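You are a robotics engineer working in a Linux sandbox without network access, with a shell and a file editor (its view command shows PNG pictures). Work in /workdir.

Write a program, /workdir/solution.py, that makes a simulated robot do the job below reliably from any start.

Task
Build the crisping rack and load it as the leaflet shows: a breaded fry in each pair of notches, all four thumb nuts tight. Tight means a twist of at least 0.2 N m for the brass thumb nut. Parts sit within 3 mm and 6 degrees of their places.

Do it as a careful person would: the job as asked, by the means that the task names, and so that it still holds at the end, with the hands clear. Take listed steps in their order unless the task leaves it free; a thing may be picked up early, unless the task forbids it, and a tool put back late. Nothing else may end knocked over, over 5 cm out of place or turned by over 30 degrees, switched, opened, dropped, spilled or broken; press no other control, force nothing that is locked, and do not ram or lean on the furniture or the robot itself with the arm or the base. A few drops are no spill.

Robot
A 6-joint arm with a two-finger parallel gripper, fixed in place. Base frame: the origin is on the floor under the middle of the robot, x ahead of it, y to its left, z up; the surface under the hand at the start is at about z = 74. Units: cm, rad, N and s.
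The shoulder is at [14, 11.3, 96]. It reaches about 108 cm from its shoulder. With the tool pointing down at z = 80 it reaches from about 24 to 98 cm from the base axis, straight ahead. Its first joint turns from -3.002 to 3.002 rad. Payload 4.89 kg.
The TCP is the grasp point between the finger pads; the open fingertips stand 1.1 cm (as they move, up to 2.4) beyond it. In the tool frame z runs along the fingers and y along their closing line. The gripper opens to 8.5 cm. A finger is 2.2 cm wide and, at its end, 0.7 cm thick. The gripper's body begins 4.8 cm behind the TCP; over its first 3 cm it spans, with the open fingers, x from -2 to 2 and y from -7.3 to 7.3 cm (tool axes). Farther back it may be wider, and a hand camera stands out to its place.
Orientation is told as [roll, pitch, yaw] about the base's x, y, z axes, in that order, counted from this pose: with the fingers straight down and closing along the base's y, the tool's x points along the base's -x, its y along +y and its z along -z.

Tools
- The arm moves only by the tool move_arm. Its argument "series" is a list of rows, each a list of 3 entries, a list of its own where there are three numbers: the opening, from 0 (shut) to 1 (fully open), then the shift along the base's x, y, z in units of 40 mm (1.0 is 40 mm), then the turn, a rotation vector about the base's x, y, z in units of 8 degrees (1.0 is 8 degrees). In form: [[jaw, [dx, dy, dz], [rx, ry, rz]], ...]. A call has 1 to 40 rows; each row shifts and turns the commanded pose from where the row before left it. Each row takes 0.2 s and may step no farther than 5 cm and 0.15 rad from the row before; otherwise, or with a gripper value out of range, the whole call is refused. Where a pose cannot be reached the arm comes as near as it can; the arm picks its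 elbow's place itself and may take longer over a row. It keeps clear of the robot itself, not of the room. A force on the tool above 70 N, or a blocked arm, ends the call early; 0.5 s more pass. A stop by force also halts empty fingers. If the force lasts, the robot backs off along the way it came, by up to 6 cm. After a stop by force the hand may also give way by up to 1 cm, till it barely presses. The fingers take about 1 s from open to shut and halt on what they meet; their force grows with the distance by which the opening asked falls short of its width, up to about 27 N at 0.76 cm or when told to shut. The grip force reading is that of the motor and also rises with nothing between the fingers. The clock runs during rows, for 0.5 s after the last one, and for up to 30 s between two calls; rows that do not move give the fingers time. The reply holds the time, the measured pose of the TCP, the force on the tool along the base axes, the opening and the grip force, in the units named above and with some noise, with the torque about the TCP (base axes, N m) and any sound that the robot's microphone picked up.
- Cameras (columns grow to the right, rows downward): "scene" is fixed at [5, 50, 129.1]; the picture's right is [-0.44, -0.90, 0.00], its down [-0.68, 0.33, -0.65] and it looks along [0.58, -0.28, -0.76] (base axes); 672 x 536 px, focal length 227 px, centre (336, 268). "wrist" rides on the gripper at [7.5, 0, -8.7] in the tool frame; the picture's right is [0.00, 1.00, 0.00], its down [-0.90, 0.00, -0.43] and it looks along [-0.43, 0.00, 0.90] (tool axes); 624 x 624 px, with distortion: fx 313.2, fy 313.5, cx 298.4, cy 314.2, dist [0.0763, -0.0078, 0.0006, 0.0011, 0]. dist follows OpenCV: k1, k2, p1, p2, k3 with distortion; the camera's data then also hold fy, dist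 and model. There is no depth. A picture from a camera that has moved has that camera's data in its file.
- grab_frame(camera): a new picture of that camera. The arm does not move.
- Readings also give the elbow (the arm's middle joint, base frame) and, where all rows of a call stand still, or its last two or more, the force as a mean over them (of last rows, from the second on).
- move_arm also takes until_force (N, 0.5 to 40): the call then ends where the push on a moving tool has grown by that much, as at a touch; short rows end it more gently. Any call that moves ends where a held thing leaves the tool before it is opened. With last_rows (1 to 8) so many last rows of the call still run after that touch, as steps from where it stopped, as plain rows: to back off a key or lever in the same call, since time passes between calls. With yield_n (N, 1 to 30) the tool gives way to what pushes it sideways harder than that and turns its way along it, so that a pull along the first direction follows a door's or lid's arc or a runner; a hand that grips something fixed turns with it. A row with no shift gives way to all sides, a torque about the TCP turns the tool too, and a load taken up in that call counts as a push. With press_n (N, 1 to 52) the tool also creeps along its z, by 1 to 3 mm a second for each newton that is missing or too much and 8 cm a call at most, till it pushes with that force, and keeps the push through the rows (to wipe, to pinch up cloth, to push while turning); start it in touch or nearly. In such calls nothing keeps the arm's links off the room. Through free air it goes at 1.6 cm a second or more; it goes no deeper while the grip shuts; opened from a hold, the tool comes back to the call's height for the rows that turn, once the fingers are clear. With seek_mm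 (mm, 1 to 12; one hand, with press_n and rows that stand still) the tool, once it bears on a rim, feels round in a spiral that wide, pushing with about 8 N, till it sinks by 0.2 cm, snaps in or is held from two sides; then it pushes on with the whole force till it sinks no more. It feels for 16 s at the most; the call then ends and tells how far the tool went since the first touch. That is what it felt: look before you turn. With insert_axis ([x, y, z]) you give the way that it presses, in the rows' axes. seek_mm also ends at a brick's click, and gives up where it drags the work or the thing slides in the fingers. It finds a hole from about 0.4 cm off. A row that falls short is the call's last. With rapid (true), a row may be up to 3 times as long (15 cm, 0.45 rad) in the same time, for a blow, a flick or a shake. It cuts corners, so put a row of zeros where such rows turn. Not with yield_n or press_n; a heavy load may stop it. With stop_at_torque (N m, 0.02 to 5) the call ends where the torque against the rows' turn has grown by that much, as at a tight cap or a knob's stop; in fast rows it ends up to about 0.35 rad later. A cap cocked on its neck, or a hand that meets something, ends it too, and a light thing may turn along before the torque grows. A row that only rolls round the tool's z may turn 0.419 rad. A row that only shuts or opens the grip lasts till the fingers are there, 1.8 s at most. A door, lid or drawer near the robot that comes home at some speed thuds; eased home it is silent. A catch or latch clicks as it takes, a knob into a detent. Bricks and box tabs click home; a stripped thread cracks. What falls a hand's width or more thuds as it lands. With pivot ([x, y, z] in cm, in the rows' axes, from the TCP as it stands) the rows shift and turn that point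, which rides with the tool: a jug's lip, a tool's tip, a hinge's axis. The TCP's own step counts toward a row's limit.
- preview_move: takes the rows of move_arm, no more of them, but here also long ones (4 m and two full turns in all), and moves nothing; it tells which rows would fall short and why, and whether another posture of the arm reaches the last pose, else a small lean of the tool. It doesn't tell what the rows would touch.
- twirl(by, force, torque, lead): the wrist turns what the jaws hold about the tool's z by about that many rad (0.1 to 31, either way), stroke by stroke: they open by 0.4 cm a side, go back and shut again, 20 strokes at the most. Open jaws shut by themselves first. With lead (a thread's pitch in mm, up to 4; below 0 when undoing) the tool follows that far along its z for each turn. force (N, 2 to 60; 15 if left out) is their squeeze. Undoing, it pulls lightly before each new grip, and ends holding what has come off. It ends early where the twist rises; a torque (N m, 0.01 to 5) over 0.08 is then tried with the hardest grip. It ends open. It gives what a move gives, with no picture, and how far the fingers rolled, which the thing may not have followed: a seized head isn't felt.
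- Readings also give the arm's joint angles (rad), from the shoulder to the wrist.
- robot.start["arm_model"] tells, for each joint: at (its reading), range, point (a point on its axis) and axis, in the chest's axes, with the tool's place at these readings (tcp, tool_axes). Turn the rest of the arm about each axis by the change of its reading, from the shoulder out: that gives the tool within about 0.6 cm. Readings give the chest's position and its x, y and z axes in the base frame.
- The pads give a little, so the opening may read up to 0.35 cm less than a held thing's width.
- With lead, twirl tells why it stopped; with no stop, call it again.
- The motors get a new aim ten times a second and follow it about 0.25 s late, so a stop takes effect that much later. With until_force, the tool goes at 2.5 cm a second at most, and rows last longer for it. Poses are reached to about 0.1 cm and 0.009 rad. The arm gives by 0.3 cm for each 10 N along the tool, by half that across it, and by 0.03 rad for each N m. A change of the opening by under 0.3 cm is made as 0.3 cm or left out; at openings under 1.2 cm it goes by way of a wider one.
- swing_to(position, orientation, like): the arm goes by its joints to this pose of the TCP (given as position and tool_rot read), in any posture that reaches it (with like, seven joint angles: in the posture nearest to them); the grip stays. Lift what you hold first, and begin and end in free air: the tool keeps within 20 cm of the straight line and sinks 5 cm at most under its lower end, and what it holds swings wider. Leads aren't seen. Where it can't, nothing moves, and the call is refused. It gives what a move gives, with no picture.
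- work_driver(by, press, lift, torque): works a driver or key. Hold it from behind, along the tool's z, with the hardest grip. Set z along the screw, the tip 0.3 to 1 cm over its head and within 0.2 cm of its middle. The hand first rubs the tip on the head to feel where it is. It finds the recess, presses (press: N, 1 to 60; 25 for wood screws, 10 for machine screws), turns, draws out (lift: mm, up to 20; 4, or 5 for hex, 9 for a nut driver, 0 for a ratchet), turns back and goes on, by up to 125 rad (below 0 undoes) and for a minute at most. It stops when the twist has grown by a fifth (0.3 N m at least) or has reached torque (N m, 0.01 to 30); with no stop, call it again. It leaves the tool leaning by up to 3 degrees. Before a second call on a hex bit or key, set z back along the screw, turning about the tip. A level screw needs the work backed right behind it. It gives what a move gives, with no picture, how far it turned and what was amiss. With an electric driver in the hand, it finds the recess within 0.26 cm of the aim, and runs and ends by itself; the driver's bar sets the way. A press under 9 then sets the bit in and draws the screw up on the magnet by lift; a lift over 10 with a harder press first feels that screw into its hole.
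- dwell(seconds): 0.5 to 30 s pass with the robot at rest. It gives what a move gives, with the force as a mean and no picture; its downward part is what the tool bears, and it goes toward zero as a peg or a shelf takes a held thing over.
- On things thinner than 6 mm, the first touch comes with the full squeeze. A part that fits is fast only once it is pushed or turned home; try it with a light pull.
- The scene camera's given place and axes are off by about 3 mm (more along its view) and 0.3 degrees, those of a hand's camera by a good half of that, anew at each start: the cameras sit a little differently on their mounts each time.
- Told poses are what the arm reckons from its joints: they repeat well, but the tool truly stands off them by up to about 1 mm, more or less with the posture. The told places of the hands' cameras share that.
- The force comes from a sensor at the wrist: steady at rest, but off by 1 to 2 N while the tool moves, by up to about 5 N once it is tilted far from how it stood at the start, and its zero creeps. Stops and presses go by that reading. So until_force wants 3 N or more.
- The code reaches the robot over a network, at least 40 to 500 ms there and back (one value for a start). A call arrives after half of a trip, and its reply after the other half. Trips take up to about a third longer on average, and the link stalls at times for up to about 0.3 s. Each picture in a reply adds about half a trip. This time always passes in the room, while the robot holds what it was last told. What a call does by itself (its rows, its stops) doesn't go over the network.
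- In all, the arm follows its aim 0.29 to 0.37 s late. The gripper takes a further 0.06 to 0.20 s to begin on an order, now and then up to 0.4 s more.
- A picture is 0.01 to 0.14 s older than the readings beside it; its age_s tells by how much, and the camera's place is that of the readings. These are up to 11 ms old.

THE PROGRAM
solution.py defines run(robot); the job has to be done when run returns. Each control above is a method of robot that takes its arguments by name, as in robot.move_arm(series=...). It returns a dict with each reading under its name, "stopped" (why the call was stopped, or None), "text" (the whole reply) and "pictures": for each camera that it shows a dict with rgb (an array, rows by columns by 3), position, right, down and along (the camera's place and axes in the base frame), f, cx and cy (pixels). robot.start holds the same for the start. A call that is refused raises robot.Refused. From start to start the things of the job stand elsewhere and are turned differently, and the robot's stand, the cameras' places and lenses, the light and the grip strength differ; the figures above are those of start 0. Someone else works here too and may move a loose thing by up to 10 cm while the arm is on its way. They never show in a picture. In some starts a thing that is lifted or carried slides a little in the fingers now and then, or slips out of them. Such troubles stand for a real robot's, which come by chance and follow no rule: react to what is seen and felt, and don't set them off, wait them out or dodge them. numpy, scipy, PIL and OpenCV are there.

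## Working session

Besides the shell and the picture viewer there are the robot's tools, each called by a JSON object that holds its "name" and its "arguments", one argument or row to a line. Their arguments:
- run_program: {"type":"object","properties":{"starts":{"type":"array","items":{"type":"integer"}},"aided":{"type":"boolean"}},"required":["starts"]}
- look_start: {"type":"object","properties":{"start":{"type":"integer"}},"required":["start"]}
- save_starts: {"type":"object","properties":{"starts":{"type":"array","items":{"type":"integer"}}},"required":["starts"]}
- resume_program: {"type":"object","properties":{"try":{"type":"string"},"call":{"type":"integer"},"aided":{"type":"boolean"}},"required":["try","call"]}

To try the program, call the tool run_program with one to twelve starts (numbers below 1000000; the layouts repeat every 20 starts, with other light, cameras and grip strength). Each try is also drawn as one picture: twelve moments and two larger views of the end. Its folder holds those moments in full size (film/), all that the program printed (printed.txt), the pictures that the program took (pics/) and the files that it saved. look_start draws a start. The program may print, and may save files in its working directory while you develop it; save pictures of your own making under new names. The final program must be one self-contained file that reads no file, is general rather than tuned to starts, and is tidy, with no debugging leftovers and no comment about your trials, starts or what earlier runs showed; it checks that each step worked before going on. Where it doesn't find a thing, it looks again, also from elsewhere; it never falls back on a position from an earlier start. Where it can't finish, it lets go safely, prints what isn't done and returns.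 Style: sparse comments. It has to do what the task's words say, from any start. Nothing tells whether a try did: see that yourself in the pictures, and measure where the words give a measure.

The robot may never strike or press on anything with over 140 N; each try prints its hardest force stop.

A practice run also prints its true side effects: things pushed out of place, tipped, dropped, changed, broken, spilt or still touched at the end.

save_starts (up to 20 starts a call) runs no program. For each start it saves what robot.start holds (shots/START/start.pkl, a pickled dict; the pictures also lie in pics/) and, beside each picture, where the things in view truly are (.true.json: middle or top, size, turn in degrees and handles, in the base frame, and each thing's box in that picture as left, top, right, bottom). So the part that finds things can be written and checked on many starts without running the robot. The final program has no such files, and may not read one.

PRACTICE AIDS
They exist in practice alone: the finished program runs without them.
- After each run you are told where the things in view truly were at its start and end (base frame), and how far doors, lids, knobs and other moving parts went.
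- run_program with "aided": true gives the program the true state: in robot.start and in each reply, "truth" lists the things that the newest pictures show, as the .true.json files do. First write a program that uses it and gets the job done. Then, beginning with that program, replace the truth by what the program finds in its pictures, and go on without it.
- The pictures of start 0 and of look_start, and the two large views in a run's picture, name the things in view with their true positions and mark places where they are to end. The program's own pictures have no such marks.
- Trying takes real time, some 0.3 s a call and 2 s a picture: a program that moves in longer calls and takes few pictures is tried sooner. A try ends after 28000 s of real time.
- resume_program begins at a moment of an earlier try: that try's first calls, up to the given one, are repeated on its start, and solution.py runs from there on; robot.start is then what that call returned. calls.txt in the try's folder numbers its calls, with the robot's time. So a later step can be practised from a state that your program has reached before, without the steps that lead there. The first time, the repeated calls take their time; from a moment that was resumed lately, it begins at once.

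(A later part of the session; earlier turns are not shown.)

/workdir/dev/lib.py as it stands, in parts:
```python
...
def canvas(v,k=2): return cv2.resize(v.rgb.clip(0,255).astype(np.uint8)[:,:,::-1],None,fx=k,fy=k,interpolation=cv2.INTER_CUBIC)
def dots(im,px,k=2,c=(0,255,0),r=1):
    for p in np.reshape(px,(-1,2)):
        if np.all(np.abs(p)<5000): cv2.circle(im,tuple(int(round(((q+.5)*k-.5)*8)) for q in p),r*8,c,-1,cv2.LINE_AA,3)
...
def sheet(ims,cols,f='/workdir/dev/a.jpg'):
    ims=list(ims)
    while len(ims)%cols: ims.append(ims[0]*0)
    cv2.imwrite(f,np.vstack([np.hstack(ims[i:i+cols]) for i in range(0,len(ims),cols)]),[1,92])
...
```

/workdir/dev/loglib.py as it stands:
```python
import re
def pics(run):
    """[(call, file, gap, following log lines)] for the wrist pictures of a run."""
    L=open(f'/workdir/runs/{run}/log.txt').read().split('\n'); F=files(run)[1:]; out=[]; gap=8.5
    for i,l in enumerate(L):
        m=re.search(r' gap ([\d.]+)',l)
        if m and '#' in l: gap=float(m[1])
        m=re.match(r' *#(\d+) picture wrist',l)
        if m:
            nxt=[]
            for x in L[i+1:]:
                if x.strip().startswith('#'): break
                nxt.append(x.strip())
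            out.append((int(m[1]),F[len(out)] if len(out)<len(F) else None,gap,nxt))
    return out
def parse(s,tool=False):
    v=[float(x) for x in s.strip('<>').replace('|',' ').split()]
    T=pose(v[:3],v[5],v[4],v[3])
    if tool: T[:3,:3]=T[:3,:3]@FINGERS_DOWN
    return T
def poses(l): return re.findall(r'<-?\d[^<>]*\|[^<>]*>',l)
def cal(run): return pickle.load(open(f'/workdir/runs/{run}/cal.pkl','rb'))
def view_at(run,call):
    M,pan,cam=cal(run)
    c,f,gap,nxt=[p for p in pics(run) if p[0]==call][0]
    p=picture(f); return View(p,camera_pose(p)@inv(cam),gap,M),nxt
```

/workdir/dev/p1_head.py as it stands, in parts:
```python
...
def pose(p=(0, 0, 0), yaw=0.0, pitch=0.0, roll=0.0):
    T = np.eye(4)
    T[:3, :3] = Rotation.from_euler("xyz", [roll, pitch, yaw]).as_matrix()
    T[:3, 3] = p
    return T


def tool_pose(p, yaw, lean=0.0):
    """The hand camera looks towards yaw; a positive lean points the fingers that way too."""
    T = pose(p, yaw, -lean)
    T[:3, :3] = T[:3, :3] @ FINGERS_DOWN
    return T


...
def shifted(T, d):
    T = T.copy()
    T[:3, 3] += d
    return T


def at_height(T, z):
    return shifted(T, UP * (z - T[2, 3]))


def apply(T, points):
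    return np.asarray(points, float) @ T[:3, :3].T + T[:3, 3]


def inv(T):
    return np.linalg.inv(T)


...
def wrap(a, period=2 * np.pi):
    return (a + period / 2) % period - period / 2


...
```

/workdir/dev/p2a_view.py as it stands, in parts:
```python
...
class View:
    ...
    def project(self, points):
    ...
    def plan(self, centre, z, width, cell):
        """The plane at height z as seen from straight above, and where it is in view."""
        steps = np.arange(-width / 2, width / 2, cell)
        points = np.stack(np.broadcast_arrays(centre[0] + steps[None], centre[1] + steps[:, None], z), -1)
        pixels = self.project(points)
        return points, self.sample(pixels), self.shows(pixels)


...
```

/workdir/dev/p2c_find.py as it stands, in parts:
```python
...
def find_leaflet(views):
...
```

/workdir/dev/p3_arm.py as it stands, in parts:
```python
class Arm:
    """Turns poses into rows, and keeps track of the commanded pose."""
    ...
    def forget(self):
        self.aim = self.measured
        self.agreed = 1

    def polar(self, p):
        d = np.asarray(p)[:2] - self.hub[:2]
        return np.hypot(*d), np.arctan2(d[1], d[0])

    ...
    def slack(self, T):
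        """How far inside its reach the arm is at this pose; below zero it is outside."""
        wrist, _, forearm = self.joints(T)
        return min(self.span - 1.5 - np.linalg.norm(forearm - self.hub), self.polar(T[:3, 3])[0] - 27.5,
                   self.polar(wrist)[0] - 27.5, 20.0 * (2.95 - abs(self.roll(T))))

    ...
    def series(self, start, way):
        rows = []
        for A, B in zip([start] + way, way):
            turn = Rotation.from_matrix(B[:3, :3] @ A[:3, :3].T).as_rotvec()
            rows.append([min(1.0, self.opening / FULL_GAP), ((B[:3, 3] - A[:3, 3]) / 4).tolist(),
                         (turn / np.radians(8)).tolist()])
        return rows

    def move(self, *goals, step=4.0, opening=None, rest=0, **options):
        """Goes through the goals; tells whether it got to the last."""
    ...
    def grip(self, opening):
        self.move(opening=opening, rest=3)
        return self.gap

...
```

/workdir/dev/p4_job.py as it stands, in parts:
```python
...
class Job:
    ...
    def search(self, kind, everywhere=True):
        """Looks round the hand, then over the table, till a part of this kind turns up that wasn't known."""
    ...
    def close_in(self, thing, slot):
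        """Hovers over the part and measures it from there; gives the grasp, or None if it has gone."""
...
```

{"name": "run_program", "arguments": {
  "starts": [7,11,13,19],
  "aided": true
}}

```text
start 7: the program ran to its end; ended at 632 s after 306 calls; force stops 0; side effects: none; picture: runs/012_start7/film.png
truly, at the start (base frame, cm): drip pan middle [73.0, 32.3, 79.6], turned -45.0 degrees; notched rail middle [36.9, 39.4, 74.9], turned -39.0 degrees; rack spacer middle [62.0, 71.6, 76.0], turned -45.0 degrees; notched rail middle [44.3, 45.3, 74.9], turned -45.0 degrees; rack spacer middle [55.8, 55.4, 76.0], turned -125.0 degrees; notched rail middle [47.3, 50.0, 74.9], turned -42.0 degrees; rack spacer middle [71.9, 51.0, 76.0], turned -90.0 degrees; notched rail middle [50.8, 53.5, 74.9], turned -44.0 degrees; rack spacer middle [78.4, 44.0, 76.0], turned -35.0 degrees; breaded fry middle [87.0, 9.2, 75.3], turned -51.0 degrees; breaded fry middle [90.2, 5.1, 75.3], turned -55.0 degrees; breaded fry middle [93.3, 0.9, 75.3], turned -52.0 degrees; breaded fry middle [96.5, -3.2, 75.3], turned -56.0 degrees; breaded fry middle [97.7, 17.3, 75.3], turned -54.0 degrees; breaded fry middle [100.8, 13.2, 75.3], turned -50.0 degrees; breaded fry middle [104.0, 9.0, 75.3], turned -55.0 degrees
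truly, at the end (base frame, cm): drip pan middle [73.0, 32.2, 79.6], turned -45.0 degrees; notched rail middle [70.5, 29.7, 82.9], turned -45.0 degrees; rack spacer middle [62.4, 37.8, 80.0], turned -45.0 degrees; notched rail middle [70.5, 29.7, 77.1], turned -45.0 degrees; rack spacer middle [67.5, 42.9, 80.0], turned -125.0 degrees; notched rail middle [75.6, 34.8, 77.1], turned -45.0 degrees; rack spacer middle [78.6, 21.5, 80.0], turned -66.0 degrees; notched rail middle [75.6, 34.8, 82.9], turned -45.0 degrees; rack spacer middle [83.8, 26.7, 80.0], turned -22.0 degrees; breaded fry middle [77.8, 27.6, 77.9], turned -45.0 degrees; breaded fry middle [74.7, 30.7, 77.9], turned -45.0 degrees; breaded fry middle [71.6, 33.8, 77.9], turned -45.0 degrees; breaded fry middle [77.8, 27.6, 83.7], turned -45.0 degrees; breaded fry middle [68.4, 36.8, 77.9], turned -45.0 degrees; breaded fry middle [74.7, 30.7, 83.7], turned -45.0 degrees; breaded fry middle [71.6, 33.7, 83.7], turned -45.0 degrees
The rack is built, tightened and loaded.

start 11: the program ran to its end; ended at 363 s after 191 calls; force stops 0; side effects: none; picture: runs/012_start11/film.png
truly, at the start (base frame, cm): drip pan middle [51.7, 17.7, 79.6], turned -138.0 degrees; notched rail middle [19.3, 30.7, 74.9], turned -44.0 degrees; rack spacer middle [32.6, 61.6, 76.0], turned 53.0 degrees; notched rail middle [20.3, 38.5, 74.9], turned -43.0 degrees; rack spacer middle [52.1, 42.1, 76.0], turned -62.0 degrees; notched rail middle [28.6, 39.9, 74.9], turned -48.0 degrees; rack spacer middle [59.8, 42.1, 76.0], turned 142.0 degrees; notched rail middle [34.8, 45.0, 74.9], turned -58.0 degrees; rack spacer middle [53.6, 55.8, 76.0], turned -57.0 degrees; breaded fry middle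 [56.1, -1.0, 75.3], turned -46.0 degrees; breaded fry middle [59.6, -4.8, 75.3], turned -50.0 degrees; breaded fry middle [63.1, -8.7, 75.3], turned -47.0 degrees; breaded fry middle [66.6, -12.6, 75.3], turned -51.0 degrees; breaded fry middle [66.1, 8.0, 75.3], turned -49.0 degrees; breaded fry middle [69.6, 4.1, 75.3], turned -45.0 degrees; breaded fry middle [73.1, 0.3, 75.3], turned -50.0 degrees
truly, at the end (base frame, cm): drip pan middle [51.7, 17.7, 79.6], turned -138.0 degrees; notched rail middle [19.3, 30.7, 74.9], turned -44.0 degrees; rack spacer middle [62.6, 22.7, 80.0], turned -56.0 degrees; notched rail middle [20.3, 38.5, 74.9], turned -43.0 degrees; rack spacer middle [45.5, 7.3, 80.0], turned -141.0 degrees; notched rail middle [49.3, 20.3, 77.1], turned -138.0 degrees; rack spacer middle [40.7, 12.7, 80.0], turned 64.0 degrees; notched rail middle [54.1, 14.9, 77.1], turned -138.0 degrees; rack spacer middle [53.6, 55.8, 76.0], turned -57.0 degrees; breaded fry middle [50.0, 16.2, 77.9], turned -138.0 degrees; breaded fry middle [53.4, 19.1, 77.9], turned -138.0 degrees; breaded fry middle [63.1, -8.7, 75.3], turned -47.0 degrees; breaded fry middle [66.6, -12.6, 75.3], turned -51.0 degrees; breaded fry middle [46.7, 13.3, 77.9], turned -139.0 degrees; breaded fry middle [56.6, 22.0, 77.9], turned -138.0 degrees; breaded fry middle [73.1, 0.3, 75.3], turned -50.0 degrees
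Stopped: no spacer is to be seen where the hand can take it
Not done: 1 of the spacers, 2 of the upper rails, 4 of the thumb nuts, 4 of the upper fries

start 13: the program ran to its end; ended at 624 s after 357 calls; force stops 0; side effects: none; picture: runs/012_start13/film.png
truly, at the start (base frame, cm): drip pan middle [70.2, 20.3, 79.6], turned -45.0 degrees; notched rail middle [36.5, 29.4, 74.9], turned -39.0 degrees; notched rail middle [39.4, 34.0, 74.9], turned -44.0 degrees; rack spacer middle [28.1, 30.8, 76.0], turned 135.0 degrees; notched rail middle [45.0, 35.7, 74.9], turned -46.0 degrees; rack spacer middle [77.6, 35.9, 76.0], turned 93.0 degrees; notched rail middle [51.4, 45.4, 74.9], turned -70.0 degrees; rack spacer middle [83.5, 26.5, 76.0], turned 104.0 degrees; breaded fry middle [76.6, -3.5, 75.3], turned -47.0 degrees; breaded fry middle [80.0, -7.4, 75.3], turned -51.0 degrees; breaded fry middle [83.4, -11.4, 75.3], turned -48.0 degrees; breaded fry middle [86.8, -15.3, 75.3], turned -52.0 degrees; breaded fry middle [86.7, 5.3, 75.3], turned -50.0 degrees; breaded fry middle [90.1, 1.3, 75.3], turned -46.0 degrees; breaded fry middle [93.6, -2.6, 75.3], turned -51.0 degrees; breaded fry middle [97.0, -6.5, 75.3], turned -48.0 degrees
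truly, at the end (base frame, cm): drip pan middle [70.1, 20.3, 79.6], turned -45.0 degrees; notched rail middle [72.7, 22.8, 82.9], turned -45.0 degrees; rack spacer middle [59.4, 25.8, 80.0], turned 22.0 degrees; notched rail middle [67.6, 17.7, 82.9], turned -45.0 degrees; rack spacer middle [64.5, 30.9, 80.0], turned 159.0 degrees; notched rail middle [72.7, 22.8, 77.1], turned -45.0 degrees; rack spacer middle [75.7, 9.6, 80.0], turned 113.0 degrees; notched rail middle [67.6, 17.7, 77.1], turned 136.0 degrees; rack spacer middle [80.9, 14.7, 80.0], turned 134.0 degrees; breaded fry middle [71.6, 18.7, 77.9], turned -45.0 degrees; breaded fry middle [65.4, 24.9, 77.9], turned -44.0 degrees; breaded fry middle [71.6, 18.7, 83.7], turned -45.0 degrees; breaded fry middle [68.5, 21.8, 83.7], turned -45.0 degrees; breaded fry middle [74.8, 15.6, 77.9], turned -45.0 degrees; breaded fry middle [68.5, 21.8, 77.9], turned -45.0 degrees; breaded fry middle [74.8, 15.6, 83.7], turned -45.0 degrees
The rack is built, tightened and loaded.

start 19: the program ran to its end; ended at 562 s after 327 calls; force stops 0; side effects: none; picture: runs/012_start19/film.png
truly, at the start (base frame, cm): drip pan middle [58.1, -23.6, 79.6], turned -87.0 degrees; notched rail middle [41.9, 3.0, 74.9], turned -88.0 degrees; rack spacer middle [77.4, 18.3, 76.0], turned 41.0 degrees; notched rail middle [47.0, 5.5, 74.9], turned -91.0 degrees; rack spacer middle [66.2, -4.6, 76.0], turned -162.0 degrees; notched rail middle [51.8, 8.3, 74.9], turned 87.0 degrees; rack spacer middle [81.7, 4.9, 76.0], turned 34.0 degrees; notched rail middle [61.7, 7.1, 74.9], turned -89.0 degrees; rack spacer middle [37.0, 8.6, 76.0], turned -75.0 degrees; breaded fry middle [52.6, -50.8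, 75.3], turned -93.0 degrees; breaded fry middle [52.1, -56.0, 75.3], turned -97.0 degrees; breaded fry middle [51.6, -61.1, 75.3], turned -94.0 degrees; breaded fry middle [51.2, -66.3, 75.3], turned -98.0 degrees; breaded fry middle [65.9, -52.0, 75.3], turned -96.0 degrees; breaded fry middle [65.5, -57.2, 75.3], turned -92.0 degrees; breaded fry middle [65.0, -62.3, 75.3], turned -97.0 degrees
truly, at the end (base frame, cm): drip pan middle [58.1, -23.6, 79.6], turned -87.0 degrees; notched rail middle [61.7, -23.4, 77.1], turned -86.0 degrees; rack spacer middle [61.1, -12.0, 80.0], turned 44.0 degrees; notched rail middle [54.5, -23.9, 82.9], turned -87.0 degrees; rack spacer middle [62.3, -34.9, 80.0], turned -99.0 degrees; notched rail middle [61.7, -23.5, 82.9], turned 93.0 degrees; rack spacer middle [53.8, -12.4, 80.0], turned 116.0 degrees; notched rail middle [54.5, -23.9, 77.1], turned -87.0 degrees; rack spacer middle [55.2, -35.3, 80.0], turned -58.0 degrees; breaded fry middle [58.5, -30.3, 77.9], turned -87.0 degrees; breaded fry middle [58.2, -25.8, 77.9], turned -87.0 degrees; breaded fry middle [58.4, -30.3, 83.7], turned -87.0 degrees; breaded fry middle [58.2, -25.9, 83.7], turned -86.0 degrees; breaded fry middle [57.7, -17.1, 83.7], turned -87.0 degrees; breaded fry middle [57.8, -17.1, 77.9], turned -86.0 degrees; breaded fry middle [58.0, -21.5, 77.9], turned -87.0 degrees
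The rack is built, tightened and loaded.
```

```bash
cd /workdir && cat > dev/digest.py <<'E'
import sys,re,glob,numpy as np
for d in sorted(sum([glob.glob(f'/workdir/runs/{a}*') for a in sys.argv[1:]],[])):
    L=open(d+'/log.txt').read().split('\n'); print('==',d.split('/')[-1], re.sub(r'(\.\d)\d+',r'\1',L[-2][:150]))
    kind='';call='';S={};G=[];tw=[];cur=[]
    def say(x): print('  ',call,kind,x[:150])
    for i,l in enumerate(L):
        s=l.strip()
        m=re.match(r'#(\d+)',s)
        if m: call=m[0]
        m=re.match(r'> fill (\w+)',s)
        if m: kind=m[1]
        if s.startswith('mount'): print('  ',s[:60], re.sub(r'.*leaflet','leaflet',s), '| found', ''.join(sorted(x.strip()[0] for x in L[i+1:i+25] if re.match(r' +(rail|fry|spacer|thumb nut)<',x))))
        if 'left the tool' in s: say('DROP '+s[s.index('['):][:22]+re.search(r'in row \d+',s)[0] if 'in row' in s else 'DROP '+s)
        elif 'out of reach' in s or 'blocked' in s or 'sound' in s or 'heard' in s or 'above 70' in s: say(s[s.index('['):s.index(']')+1]+s[s.index(' gap'):][14:])
        if re.match(r'< (pick|place|thread_on|lay|check|tighten|search) -> False|< line_up -> None|> (put_back|stand_up|search)|= close_in.*None',s): say(s[:90])
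        if s.startswith('> spot_pan') and kind: say(s)
        if s.startswith('Traceback') or 'Error' in s or s.startswith('KEYS'): say(s)
        m=re.match(r'= see_held view -> (\w+) sup ([\d.]+) .* held <(\S+) (\S+) (\S+)\|(\S+) (\S+)',s)
        if m:
            S.setdefault('held '+kind,[]).append(float(m[2])); z0=dict(rail=1.82,fry=1.87,spacer=1.82,thumb=1.99)[kind]
            if m[1]=='False' or abs(float(m[3]))>0.2 or abs(float(m[5])-z0)>0.22 or abs(float(m[7]))>0.04: say('held x %s dz %.2f pitch %s sup %s'%(m[3],float(m[5])-z0,m[7],m[2]))
        m=re.match(r'= seated view (\w+).* -> \((\w+) (.*)\) sup ([\d.]+)',s)
        if m:
            S.setdefault('seat '+m[1],[]).append(float(m[4]))
            if m[2]!='True': say('seated False '+m[1]+' '+m[3]+' '+m[4])
        if s.startswith('= follow_pan view -> False'): say(s[:60])
        m=re.search(r'gap (1\.[5-9]\d*) ([\d.]+)',s)
        if m and kind=='fry' and 'move_arm 3 ' in s: G.append(float(m[2]))
        m=re.search(r'fingers rolled: (\S+)',s)
        if m: cur.append(float(m[1]))
        if s.startswith('< tighten') and cur: tw.append('%.0f/%d'%(sum(cur),len(cur))); cur=[]
    print('  ',' '.join('%s %.2f'%(k,min(v)) for k,v in S.items()),'| fry grip',(min(G),max(G)) if G else '',tw)
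E
python3 dev/digest.py 012
```

```text
== 012_start11 real 468.2 {'grab_frame': 100.0, 'move_arm': 331.8} 38.0
   mount <-0.03 -0.03 -0.13|-0.004 -0.002 -0.001> pan <51.66 17 leaflet <68.97 37.94 74.00|0.000 0.000 -0.749> | found ffffffffrrrrsssstttt
   #140 spacer > search spacer
   #150 spacer > stand_up fallen spacer<54.18 57.32 74.95|0.000 0.000 1.209>
   #150 spacer = close_in fallen spacer<54.18 57.32 74.95|0.000 0.000 1.209> None -> None
   #150 spacer < pick -> False
   #150 spacer > stand_up fallen spacer<54.18 57.32 74.95|0.000 0.000 1.209>
   #150 spacer = close_in fallen spacer<54.18 57.32 74.95|0.000 0.000 1.209> None -> None
   #150 spacer < pick -> False
   #150 spacer > stand_up fallen spacer<54.18 57.32 74.95|0.000 0.000 1.209>
   #150 spacer = close_in fallen spacer<54.18 57.32 74.95|0.000 0.000 1.209> None -> None
   #150 spacer < pick -> False
   #150 spacer > search spacer
   #190 spacer < search -> False
   held rail 0.65 seat rail 0.78 held fry 0.91 seat fry 0.94 held spacer 0.90 seat spacer 0.59 | fry grip (1.9, 3.3) []
== 012_start13 real 885.0 {'grab_frame': 167.6, 'move_arm': 685.2} 34.5
   mount <-0.11 0.03 -0.35|-0.002 -0.001 0.004> pan <70.08 20.1 leaflet <83.31 35.88 74.00|0.000 0.000 -0.848> | found ffffffffrrrrsssstttt
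   #281 fry held x 0.12 dz 0.18 pitch 0.143 sup 1.00
   #281 fry = follow_pan view -> False sup 0.50 seen 0.80 <70.02 20.16 7
   #281 fry > spot_pan
   #286 fry held x 0.11 dz 0.18 pitch 0.145 sup 1.00
   #286 fry = follow_pan view -> False sup 0.52 seen 0.81 <70.07 20.09 7
   #286 fry > spot_pan
   #291 fry held x 0.11 dz 0.18 pitch 0.146 sup 1.00
   #291 fry = follow_pan view -> False sup 0.52 seen 0.80 <70.06 20.11 7
   #291 fry > spot_pan
   #296 fry held x 0.10 dz 0.18 pitch 0.147 sup 1.00
   #296 fry = follow_pan view -> False sup 0.52 seen 0.80 <70.04 20.12 7
   #296 fry > spot_pan
   #299 fry < line_up -> None
   #299 fry < place -> False
   #299 fry > put_back
   #312 fry held x 0.09 dz 0.20 pitch 0.147 sup 1.00
   #312 fry = follow_pan view -> False sup 0.50 seen 0.80 <70.05 20.10 7
   #312 fry > spot_pan
   #317 fry held x 0.08 dz 0.20 pitch 0.147 sup 1.00
   #317 fry = follow_pan view -> False sup 0.50 seen 0.81 <70.06 20.10 7
   #317 fry > spot_pan
   #322 fry held x 0.08 dz 0.20 pitch 0.148 sup 1.00
   #322 fry = follow_pan view -> False sup 0.51 seen 0.80 <70.05 20.11 7
   #322 fry > spot_pan
   #327 fry held x 0.07 dz 0.20 pitch 0.148 sup 1.00
   #327 fry = follow_pan view -> False sup 0.50 seen 0.81 <70.07 20.12 7
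   #327 fry > spot_pan
   #330 fry < line_up -> None
   #330 fry < place -> False
   #330 fry > put_back
   #343 fry held x 0.09 dz 0.18 pitch 0.150 sup 1.00
   #343 fry = follow_pan view -> False sup 0.52 seen 0.81 <70.06 20.12 7
   #343 fry > spot_pan
   #348 fry held x 0.09 dz 0.19 pitch 0.150 sup 1.00
   held rail 0.85 seat rail 0.77 held fry 1.00 seat fry 0.70 held spacer 0.87 seat spacer 0.67 held thumb 0.96 seat thumb 0.90 | fry grip (3.2, 4.6) []
== 012_start19 real 783.0 {'grab_frame': 143.3, 'move_arm': 610.5} 31.4
   mount <0.01 -0.05 0.11|-0.000 0.001 0.001> pan <58.12 -23.67 leaflet <75.72 -22.03 74.00|0.000 0.000 -1.575> | found ffffffffrrrrsssstttt
   #27 rail = follow_pan view -> False sup 0.88 seen 0.61 <58.12 -23.67 
   #27 rail > spot_pan
   #32 rail = follow_pan view -> False sup 0.91 seen 0.59 <58.11 -23.68 
   #32 rail > spot_pan
   #37 rail = follow_pan view -> False sup 0.90 seen 0.59 <58.13 -23.69 
   #37 rail > spot_pan
   #55 rail = follow_pan view -> False sup 0.92 seen 0.58 <58.15 -23.71 
   #55 rail > spot_pan
   #70 fry DROP [65.96, -52.0, 77.09] in row 3
   #71 fry < pick -> False
   #175 spacer held x 0.08 dz 0.15 pitch 0.159 sup 0.99
   #188 rail = follow_pan view -> False sup 0.90 seen 0.60 <58.14 -23.64 
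   #188 rail > spot_pan
   #206 rail = follow_pan view -> False sup 0.60 seen 0.59 <58.17 -23.68 
   #206 rail > spot_pan
   #273 fry DROP [51.59, -61.22, 77.21]in row 3
   #276 fry held x -0.12 dz 0.33 pitch -0.057 sup 0.99
   held rail 0.78 seat rail 0.70 held fry 0.99 seat fry 0.75 held spacer 0.77 seat spacer 0.66 held thumb 0.98 seat thumb 0.87 | fry grip (0.1, 3.6) []
== 012_start7 real 795.0 {'grab_frame': 136.3, 'move_arm': 634.4} 26.2
   mount <0.08 -0.06 -0.31|0.001 -0.002 0.001> pan <73.10 32.26 leaflet <90.86 43.55 74.00|0.000 0.000 -0.892> | found ffffffffrrrrsssstttt
   #95 fry held x 0.16 dz 0.14 pitch 0.141 sup 0.99
   #148 spacer held x 0.09 dz 0.07 pitch 0.142 sup 0.95
   #212 thumb DROP [71.18, 23.13, 89.34] in row 6
   #212 thumb < line_up -> None
   #212 thumb < place -> False
   #212 thumb > search thumb nut
   #250 fry held x 0.19 dz 0.14 pitch 0.148 sup 0.96
   #264 fry held x 0.29 dz 0.43 pitch 0.340 sup 0.93
   #278 fry held x 0.47 dz 0.49 pitch 0.477 sup 0.93
   #292 fry held x 0.48 dz 0.47 pitch 0.596 sup 0.98
   #292 fry = follow_pan view -> False sup 0.33 seen 0.80 <73.12 32.26 7
   #292 fry > spot_pan
   #297 fry held x 0.47 dz 0.49 pitch 0.598 sup 0.98
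   held rail 0.80 seat rail 0.75 held fry 0.93 seat fry 0.77 held spacer 0.82 seat spacer 0.67 held thumb 0.98 seat thumb 0.90 | fry grip (3.4, 5.4) []
```

```bash
cd /workdir && grep -E -B7 -A5 '^ *#70 ' runs/012_start19/log.txt | cut -c1-260; grep -E -B3 -A8 '^ *#273 ' runs/012_start19/log.txt | cut -c1-260; grep -E -A16 '^ *#212 ' runs/012_start7/log.txt | cut -c1-200; cat > dev/t17.py <<'E'
exec(open('/workdir/dev/lib.py').read()); exec(open('/workdir/dev/loglib.py').read())
run='012_start11'
P=pics(run); V=[view_at(run,p[0])[0] for p in P[:9]]
L=find_leaflet(V); print(L.ends,L.lean,apply(inv(L.frame),[53.6,55.8,76]))
ims=[]
for v in (V[0],V[8]):
    im=canvas(v,1); dots(im,v.project(L.points[:960][(np.arange(960)%24==0)|(np.arange(960)<24)|(np.arange(960)>=936)]),1); ims.append(im)
sheet(ims,2)
E
python3 dev/t17.py
```

```text
  #66 move_arm 14  t 122.5 [65.96, -52.07, 88.85] [0.0, 0.004, -0.114] F [-0.5, 0.6, 0.0] gap 3.36 0.0 
  #67 picture wrist
  stock 5 of ffffffffrrsssstttt
  = close_in fry<65.95 -51.99 75.30|0.000 0.000 3.033> <-6.60 0.00 3.90|0.000 0.000 1.571> -> (-5.39 <65.95 -51.99 77.17|0.000 0.000 -0.109> 3.30) 
  #68 move_arm 6  t 124.5 [65.98, -51.99, 79.49] [0.0, 0.004, -0.114] F [0.1, 0.4, 0.5] gap 3.36 0.1 
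  #69 move_arm 5 {'until_force': 4.0} t 126.2 [65.96, -52.01, 77.06] [0.0, 0.004, -0.107] F [-0.1, -0.3, -0.1] gap 3.36 0.1 
  = lower <65.95 -51.99 77.17|0.000 0.000 -0.109> 4.00 -> 0.00 
  #70 move_arm 3  t 128.6 [65.96, -52.0, 77.09] [0.0, -0.002, -0.106] F [-0.3, -0.3, -0.1] gap 2.16 1.5 stopped in row 3: the held thing left the tool; the commanded pose is now the measured one
  #71 move_arm 3  t 130.2 [65.96, -52.0, 77.09] [0.0, -0.002, -0.106] F [-0.2, -0.1, -0.2] gap 3.32 0.0 
 < pick -> False 
 = choose fry (<-6.60 0.00 3.90|0.000 0.000 1.571> <-2.20 0.00 3.90|0.000 0.000 1.571> <2.20 0.00 3.90|0.000 0.000 1.571> <6.60 0.00 3.90|0.000 0.000 1.571>) -> (fry<52.60 -50.84 75.30|0.000 0.000 3.086> <-6.60 0.00 3.90|0.000 0.000 1.571>) 
 > pick fry<52.60 -50.84 75.30|0.000 0.000 3.086> <-6.60 0.00 3.90|0.000 0.000 1.571>
  #72 move_arm 8  t 132.6 [65.94, -51.99, 88.85] [0.0, -0.002, -0.106] F [0.3, 0.2, -0.5] gap 3.32 0.1 
  #271 move_arm 6  t 471.8 [51.6, -61.2, 79.69] [0.003, -0.003, -0.075] F [-0.8, -0.5, -0.3] gap 3.28 0.0 
  #272 move_arm 5 {'until_force': 4.0} t 473.4 [51.59, -61.22, 77.21] [0.003, -0.003, -0.075] F [-0.1, 0.7, -0.4] gap 3.23 0.0 
  = lower <51.62 -61.16 77.17|0.000 0.000 -0.072> 4.00 -> 0.00 
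  #273 move_arm 3  t 475.6 [51.59, -61.22, 77.21] [0.0, 0.005, -0.075] F [-0.2, -0.5, -0.3] gap 1.6 0.1 stopped in row 3: the held thing left the tool; the commanded pose is now the measured one
 < pick -> True 
 > place <-6.60 0.00 9.70|0.000 0.000 1.571>
  > line_up <-6.60 0.00 9.70|0.000 0.000 1.571> 3.14
   #274 move_arm 8  t 477.9 [51.57, -61.17, 89.35] [0.0, 0.005, -0.075] F [-0.6, 0.3, -1.0] gap 1.6 0.0 
   #275 move_arm 12  t 481.0 [54.96, -30.48, 89.31] [-0.002, 0.005, 0.061] F [-0.6, -0.3, 0.0] gap 1.6 0.2 
   #276 picture wrist
   = see_held view -> True sup 0.99 seen 0.82 held <-0.12 -0.01 2.20|0.000 -0.057 0.002> at <55.07 -30.49 87.11|-0.002 -0.052 0.059>
   = follow_pan view -> True sup 0.70 seen 0.80 <58.07 -23.68 74.00|0.000 0.000 1.625>
   #212 move_arm 14  t 449.1 [71.18, 23.13, 89.34] [0.002, 0.004, 0.347] F [-0.1, -1.0, 0.4] gap 0.0 31.0 heard: thud | stopped in row 6: the held thing left the tool; the commanded pose is now the me
  < line_up -> None 
 < place -> False 
 > search thumb nut
  #213 move_arm 5  t 451.1 [73.99, 24.19, 98.03] [0.0, 0.0, 0.341] F [0.0, -0.4, 0.1] gap 8.51 0.0 
  #214 picture wrist
  stock 1 of fffftt
 < search {'everywhere': False} -> True 
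 = choose thumb nut (<11.50 -3.60 10.58|0.000 0.000 0.000> <11.50 3.60 10.58|0.000 0.000 0.000>) -> (thumb nut<89.14 34.97 74.78|0.000 0.000 0.000> <11.50 -3.60 10.58|0.000 0.000 0.000>) 
 > pick thumb nut<89.14 34.97 74.78|0.000 0.000 0.000> <11.50 -3.60 10.58|0.000 0.000 0.000>
  #215 move_arm 9  t 454.9 [88.23, 34.61, 87.56] [-0.002, 0.0, -0.525] F [-0.1, -0.6, 0.7] gap 4.33 0.1 
  #216 picture wrist
  stock 1 of fffftt
  = close_in thumb nut<89.15 34.91 74.78|0.000 0.000 0.000> <11.50 -3.60 10.58|0.000 0.000 0.000> -> (-6.64 <89.15 34.91 76.77|0.000 0.000 -1.571> 4.30) 
  #217 move_arm 1  t 456.9 [88.23, 34.61, 88.74] [-0.002, 0.0, -0.525] F [-0.5, -0.3, 0.3] gap 4.33 0.2 
  #218 move_arm 11  t 460.1 [87.37, 34.13, 88.77] [-0.002, 0.002, -1.571] F [-0.3, -0.1, 0.1] gap 4.33 0.0 
  #219 move_arm 7  t 462.5 [89.22, 34.87, 79.0] [-0.002, 0.002, -1.569] F [-0.5, -0.6, 0.6] gap 4.33 0.1 
(np.float64(-23.64927034550606), np.float64(19.856169173120417)) 0.5170805325789273 [-23.667   2.518   2.   ]
```

View /workdir/dev/a.jpg

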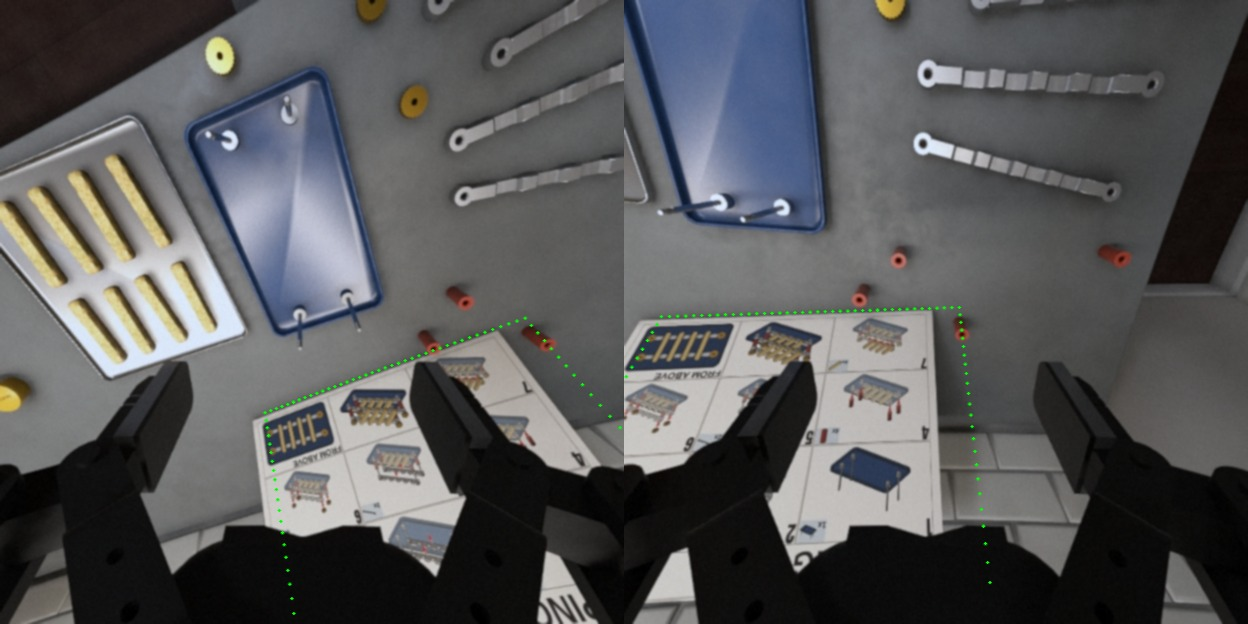

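```bash
cd /workdir && for s in 19 7 13 11; do echo "== $s"; grep -A22 '> pick fry' runs/012_start$s/log.txt | grep -E '#.*gap (1\.|2\.[0-3])' | sed -E 's/ *(#[0-9]+) move_arm ([0-9]+).* gap ([0-9.]+ [0-9.]+).*/\3/' | tr '\n' '|'; echo; done; grep -E -B6 '^ *#212 ' runs/012_start7/log.txt | cut -c1-150;  grep -E -A60 '^ *#214 ' runs/012_start7/log.txt | grep '> pick' | cut -c1-80; sed -n '/#276 pic/,/#283/p' runs/012_start19/log.txt | cut -c1-170; cat > dev/t13.py <<'E'
exec(open('/workdir/dev/lib.py').read()); exec(open('/workdir/dev/loglib.py').read())
run='012_start19'; ims=[]
for p in pics(run):
    if 258<p[0]<296 and any('see_held' in l or 'seated' in l for l in p[3]):
        v,_=view_at(run,p[0]); ims.append(canvas(v,2)[100:950,500:700]); print(p[0],p[2])
sheet(ims,len(ims))
E
python3 dev/t13.py
```

```text
== 19
2.16 1.5|1.76 3.3|1.76 3.7|1.76 3.4|1.76 3.3|1.76 2.9|1.76 3.2|1.76 3.4|1.76 3.3|1.76 3.4|1.76 3.4|1.76 3.2|1.76 3.1|1.76 3.9|1.76 3.0|1.76 3.1|1.76 3.6|1.76 3.7|1.76 3.1|1.76 3.4|1.76 3.3|1.6 0.1|1.6 0.0|1.6 0.2|1.6 0.4|1.6 0.2|1.76 3.6|1.76 3.4|1.76 3.8|1.76 3.4|1.76 4.0|1.76 3.6|1.76 3.9|1.76 3.8|1.76 3.5|1.76 3.4|1.64 1.1|1.64 0.9|1.64 1.1|1.64 0.3|1.64 0.3|
== 7
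1.75 3.4|1.75 3.5|1.75 3.4|1.75 3.3|1.75 3.4|1.75 4.0|1.75 4.2|1.75 4.1|1.75 3.7|1.75 3.6|1.75 4.0|1.75 4.1|1.75 4.1|1.75 3.8|1.75 3.9|1.75 4.2|1.75 3.4|1.75 4.4|1.75 4.6|1.75 4.4|1.71 4.8|1.71 5.6|1.71 5.0|1.71 5.1|1.71 4.7|1.75 5.4|1.75 5.1|1.75 4.9|1.75 4.2|1.75 4.1|1.75 4.2|1.75 5.1|1.75 4.5|1.75 4.9|1.75 5.1|1.75 4.3|1.75 3.9|1.75 4.0|1.75 3.6|1.75 4.3|
== 13
1.76 3.2|1.76 4.0|1.76 3.6|1.76 3.7|1.76 3.7|1.76 3.9|1.76 4.2|1.76 4.3|1.76 4.1|1.76 4.2|1.76 4.4|1.76 4.4|1.76 3.9|1.76 3.7|1.76 3.9|1.76 4.6|1.76 4.1|1.76 4.1|1.76 4.2|1.76 4.1|1.76 3.3|1.76 3.2|1.76 4.1|1.76 3.7|1.76 3.2|1.76 4.1|1.76 3.9|1.76 4.0|1.76 3.9|1.76 4.4|1.76 4.4|1.76 4.1|1.76 4.1|1.76 4.5|1.76 4.4|1.76 4.5|1.76 4.0|1.76 5.0|1.76 4.8|1.76 4.6|1.76 4.4|1.76 4.1|1.76 4.0|1.76 4.8|1.76 4.6|1.76 4.0|1.76 4.3|1.76 3.9|
== 11
1.77 1.9|1.77 2.3|1.77 2.6|1.77 2.7|1.77 2.5|1.77 2.2|1.77 3.0|1.77 2.0|1.77 2.5|1.77 2.1|1.77 2.8|1.77 2.8|1.77 3.0|1.77 2.9|1.77 2.6|1.77 3.3|1.77 2.2|1.77 2.7|1.77 2.6|1.77 2.6|
  = lower <69.92 7.94 76.77|0.000 0.000 0.000> 4.00 -> 0.00 
  #210 move_arm 3  t 444.6 [69.99, 8.0, 76.8] [0.003, -0.002, -0.002] F [-0.2, -0.6, 1.6] gap 2.7 44.1 
 < pick -> True 
 > place <11.50 -3.60 10.58|0.000 0.000 0.000>
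  > line_up <11.50 -3.60 10.58|0.000 0.000 0.000> 4.71
   #211 move_arm 8  t 447.1 [69.97, 8.0, 89.33] [0.003, -0.002, -0.002] F [-0.5, -0.1, -0.5] gap 2.7 44.2 
   #212 move_arm 14  t 449.1 [71.18, 23.13, 89.34] [0.002, 0.004, 0.347] F [-0.1, -1.0, 0.4] gap 0.0 31.0 heard: thud | stopped in row 6: the held thi
 > pick thumb nut<89.14 34.97 74.78|0.000 0.000 0.000> <11.50 -3.60 10.58|0.000 
 > pick thumb nut<71.12 17.59 74.78|0.000 0.000 0.000> <11.50 3.60 10.58|0.000 0
   #276 picture wrist
   = see_held view -> True sup 0.99 seen 0.82 held <-0.12 -0.01 2.20|0.000 -0.057 0.002> at <55.07 -30.49 87.11|-0.002 -0.052 0.059>
   = follow_pan view -> True sup 0.70 seen 0.80 <58.07 -23.68 74.00|0.000 0.000 1.625>
  < line_up -> <58.43 -30.26 85.90|0.001 0.057 0.056> 
  > lay <58.43 -30.26 85.90|0.001 0.057 0.056>
   #277 move_arm 3  t 482.9 [58.49, -30.27, 87.69] [0.005, 0.059, 0.053] F [-0.3, 1.0, -0.3] gap 1.6 0.4 
   #278 move_arm 4 {'until_force': 3.5} t 484.4 [58.45, -30.23, 85.96] [0.005, 0.059, 0.053] F [-0.3, -0.5, 0.1] gap 1.6 0.2 
   = lower <58.43 -30.26 85.98|0.001 0.057 0.056> 3.50 -> 0.00 
  < lay -> True 
  #279 move_arm 3  t 486.1 [58.44, -30.23, 85.97] [-0.004, 0.057, 0.05] F [-0.2, 0.2, 0.4] gap 2.79 0.1 
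 < place -> True 
 #280 move_arm 2  t 487.1 [58.44, -30.21, 89.0] [-0.004, 0.057, 0.05] F [-0.2, 0.2, -0.3] gap 2.79 0.0 
 > check fry <-6.60 0.00 9.70|0.000 0.000 1.571> None
  #281 move_arm 5  t 488.8 [63.98, -29.96, 94.72] [0.002, 0.003, 0.051] F [-0.2, -0.3, -0.2] gap 2.79 0.1 
  #282 picture wrist
  TRUE breaded fry [58.4, -30.3, 83.7] -87.0 0
  = follow_pan view -> True sup 0.78 seen 1.00 <58.10 -23.64 74.00|0.000 0.000 1.627>
  = seated view fry <-6.60 0.00 9.70|0.000 0.000 1.571> -> (True <58.38 -30.24 83.70|0.000 0.000 -3.090>) sup 0.98 seen 1.00
 < check -> True 
< fill -> <-6.60 0.00 9.70|0.000 0.000 1.571> 
> fill fry (<-2.20 0.00 9.70|0.000 0.000 1.571> <2.20 0.00 9.70|0.000 0.000 1.571> <6.60 0.00 9.70|0.000 0.000 1.571>)
 = choose fry (<-2.20 0.00 9.70|0.000 0.000 1.571> <2.20 0.00 9.70|0.000 0.000 1.571> <6.60 0.00 9.70|0.000 0.000 1.571>) -> (fry<51.20 -66.34 75.30|0.000 0.000 2.991> <-
 > pick fry<51.20 -66.34 75.30|0.000 0.000 2.991> <-2.20 0.00 9.70|0.000 0.000 1.571>
  #283 move_arm 15  t 492.6 [51.19, -66.34, 88.96] [0.005, 0.0, -0.149] F [-0.4, 0.4, -0.2] gap 3.32 0.0 
263 2.69
268 3.76
276 1.6
282 2.79
290 1.76
```

View /workdir/dev/a.jpg

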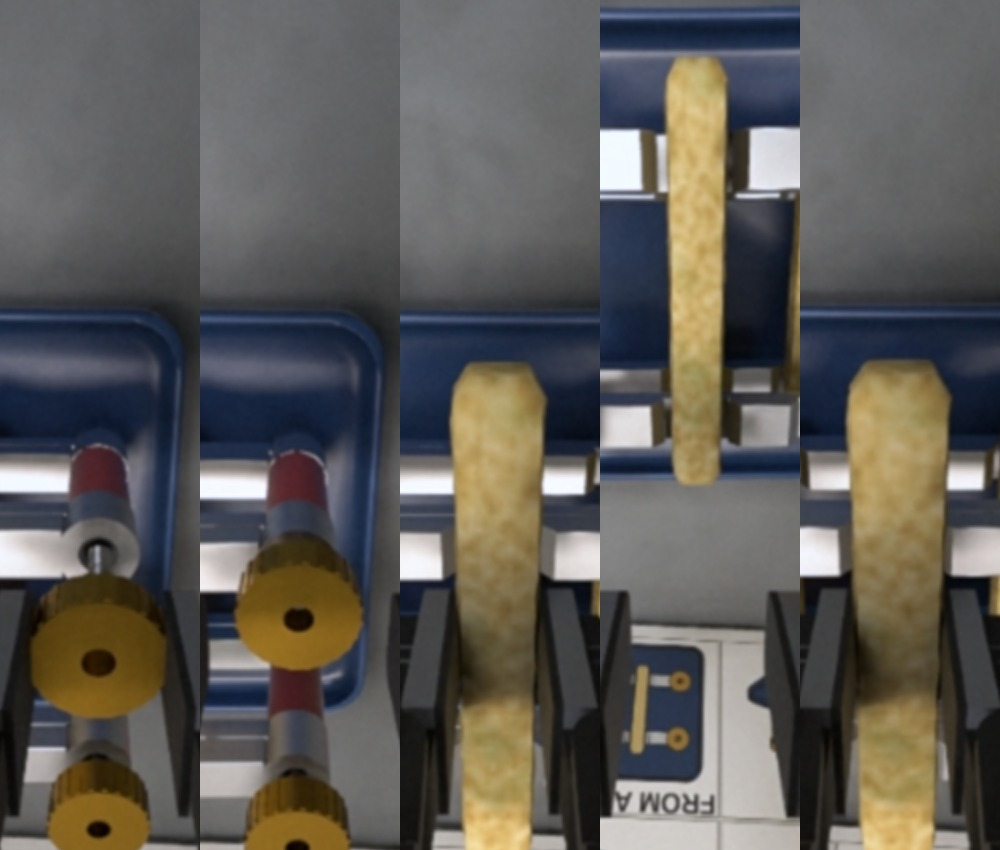

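```bash
cd /workdir && grep -n -E 'TRUE breaded|> pick fry' runs/012_start19/log.txt | cut -c1-110 | head -n 30; cat runs/012_start19/printed.txt; ls runs/012_start19 runs/012_start19/pics | head -n 20; cat > dev/t13.py <<'E'
exec(open('/workdir/dev/lib.py').read()); exec(open('/workdir/dev/loglib.py').read())
run='012_start19'; ims=[]
for p in pics(run):
    if (60<p[0]<76 or p[0]>305) and any('close_in fry' in l for l in p[3]):
        v,_=view_at(run,p[0]); 
        pts,rgb,_=v.plan((65.9,-52),75.6,14,0.02); ims.append(np.rot90(rgb.clip(0,255).astype(np.uint8)[200:500,:,::-1])); print(p[0],p[2],v.tool[:3,3])
sheet(ims,len(ims))
E
python3 dev/t13.py
```

```text
166: > pick fry<66.00 -52.07 75.30|0.000 0.000 3.029> <-6.60 0.00 3.90|0.000 0.000 1.571>
178: > pick fry<52.60 -50.84 75.30|0.000 0.000 3.086> <-6.60 0.00 3.90|0.000 0.000 1.571>
194:   TRUE breaded fry [55.1, -30.5, 87.4] -87.0 1
209:  TRUE breaded fry [58.5, -30.3, 77.9] -87.0 0
216: > pick fry<52.11 -56.00 75.30|0.000 0.000 3.009> <-2.20 0.00 3.90|0.000 0.000 1.571>
231:   TRUE breaded fry [54.8, -26.0, 87.4] -87.0 0
246:  TRUE breaded fry [58.2, -25.8, 77.9] -87.0 0
253: > pick fry<65.02 -62.40 75.30|0.000 0.000 3.014> <2.20 0.00 3.90|0.000 0.000 1.571>
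268:   TRUE breaded fry [54.5, -21.7, 87.4] -87.0 0
283:  TRUE breaded fry [58.1, -21.5, 77.9] -87.0 0
290: > pick fry<65.50 -57.15 75.30|0.000 0.000 3.107> <6.60 0.00 3.90|0.000 0.000 1.571>
305:   TRUE breaded fry [54.3, -17.2, 87.4] -87.0 0
320:  TRUE breaded fry [57.8, -17.1, 77.9] -86.0 0
696: > pick fry<51.63 -61.19 75.30|0.000 0.000 3.062> <-6.60 0.00 9.70|0.000 0.000 1.571>
725:  TRUE breaded fry [58.4, -30.3, 83.7] -87.0 0
732: > pick fry<51.20 -66.34 75.30|0.000 0.000 2.991> <-2.20 0.00 9.70|0.000 0.000 1.571>
761:  TRUE breaded fry [58.2, -25.9, 83.7] -86.0 0
768: > pick fry<64.63 -67.51 75.30|0.000 0.000 3.067> <2.20 0.00 9.70|0.000 0.000 1.571>
803: > pick fry<65.97 -51.94 75.30|0.000 0.000 3.037> <6.60 0.00 9.70|0.000 0.000 1.571>
832:  TRUE breaded fry [57.7, -17.1, 83.7] -87.0 0
The rack is built, tightened and loaded.
runs/012_start19:
cal.pkl
calls.txt
film
film.png
log.txt
pics
printed.txt
solution.py

runs/012_start19/pics:
000_scene.json
000_scene.png
000_wrist.json
000_wrist.png
001_scene.json
001_scene.png
003_wrist.json
003_wrist.png
006_wrist.json
67 3.36 [ 65.977 -52.078  88.867]
74 3.32 [ 52.623 -50.916  88.87 ]
312 3.32 [ 66.009 -51.943  88.888]
```

View /workdir/dev/a.jpg

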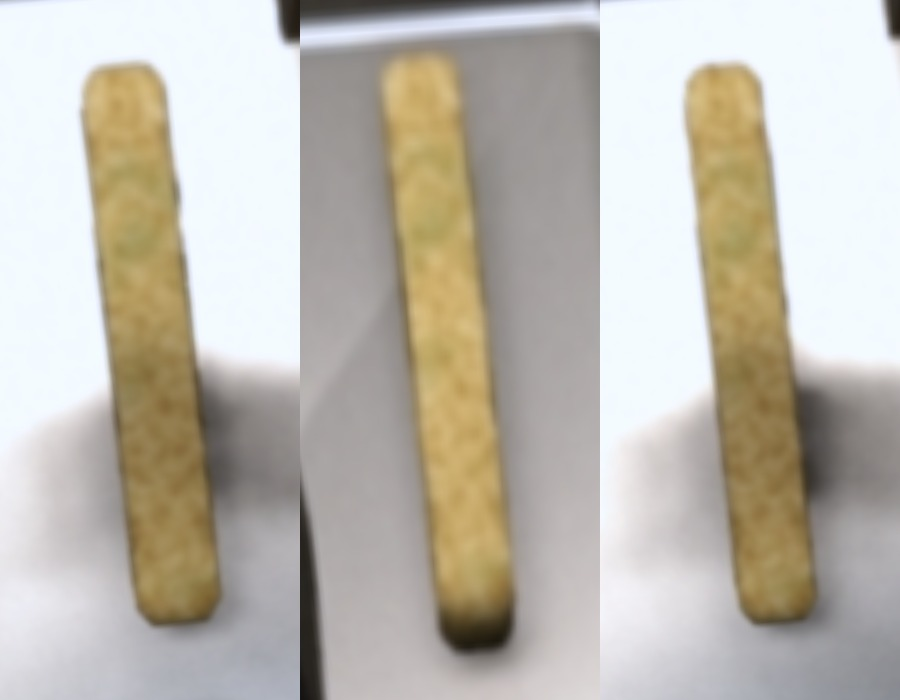

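```bash
cd /workdir && cat dev/p1_head.py dev/p3_arm.py > solution.py && cat >> solution.py <<'E'

def run(robot):
    arm = Arm(robot); rng = np.random.default_rng(1)
    out = open('log.txt', 'w')
    T = robot.start['truth']
    if isinstance(T, dict): T = T.get('things') or [x for v in T.values() for x in (v.get('things', []) if isinstance(v, dict) else v)]
    fries = {tuple(t['centre']): t for t in T if 'fry' in t['name']}
    fries = sorted(fries.values(), key=lambda t: arm.polar(t['centre'])[0])[:6]
    plans = [[1.62], [2.1, 1.62], [2.1, 1.62], [1.62], [2.0, 1.68], [1.68]]
    for t, plan in zip(fries, plans):
        yaw = np.radians(t['yaw'] + 90); az = arm.polar(t['centre'])[1]
        yaw = az + wrap(yaw - az, np.pi)
        G = tool_pose(t['centre'][:2] + [77.17], yaw)
        if arm.slack(G) < 0: continue
        arm.move(at_height(arm.aim, max(arm.aim[2, 3], 90)), at_height(G, 90), opening=3.3); arm.move(G, step=2.0)
        res = []
        for k in range(30):
            P = shifted(G, rng.uniform(-0.1, 0.1, 3)); P[:3, :3] = pose(yaw=rng.uniform(-0.015, 0.015))[:3, :3] @ P[:3, :3]
            arm.opening = 3.3
            rows = arm.series(arm.aim, [arm.aim, P, P])
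            for o in plan:
                arm.opening = o; rows += arm.series(P, [P])
            rows += arm.series(P, [P, P])
            arm.reply = robot.move_arm(series=rows); arm.aim = P
            res.append('%.2f/%.1f%s' % (arm.gap, arm.reply['grip_force'], '!' if arm.reply['stopped'] else ''))
            if arm.reply['stopped']: arm.forget()
            if sum('!' in r for r in res) > 1: break
        arm.grip(3.3)
        out.write('%s %s\n' % (plan, ' '.join(res))); out.flush()
    arm.move(at_height(arm.aim, 95))
E
```

```text
(no output)
```

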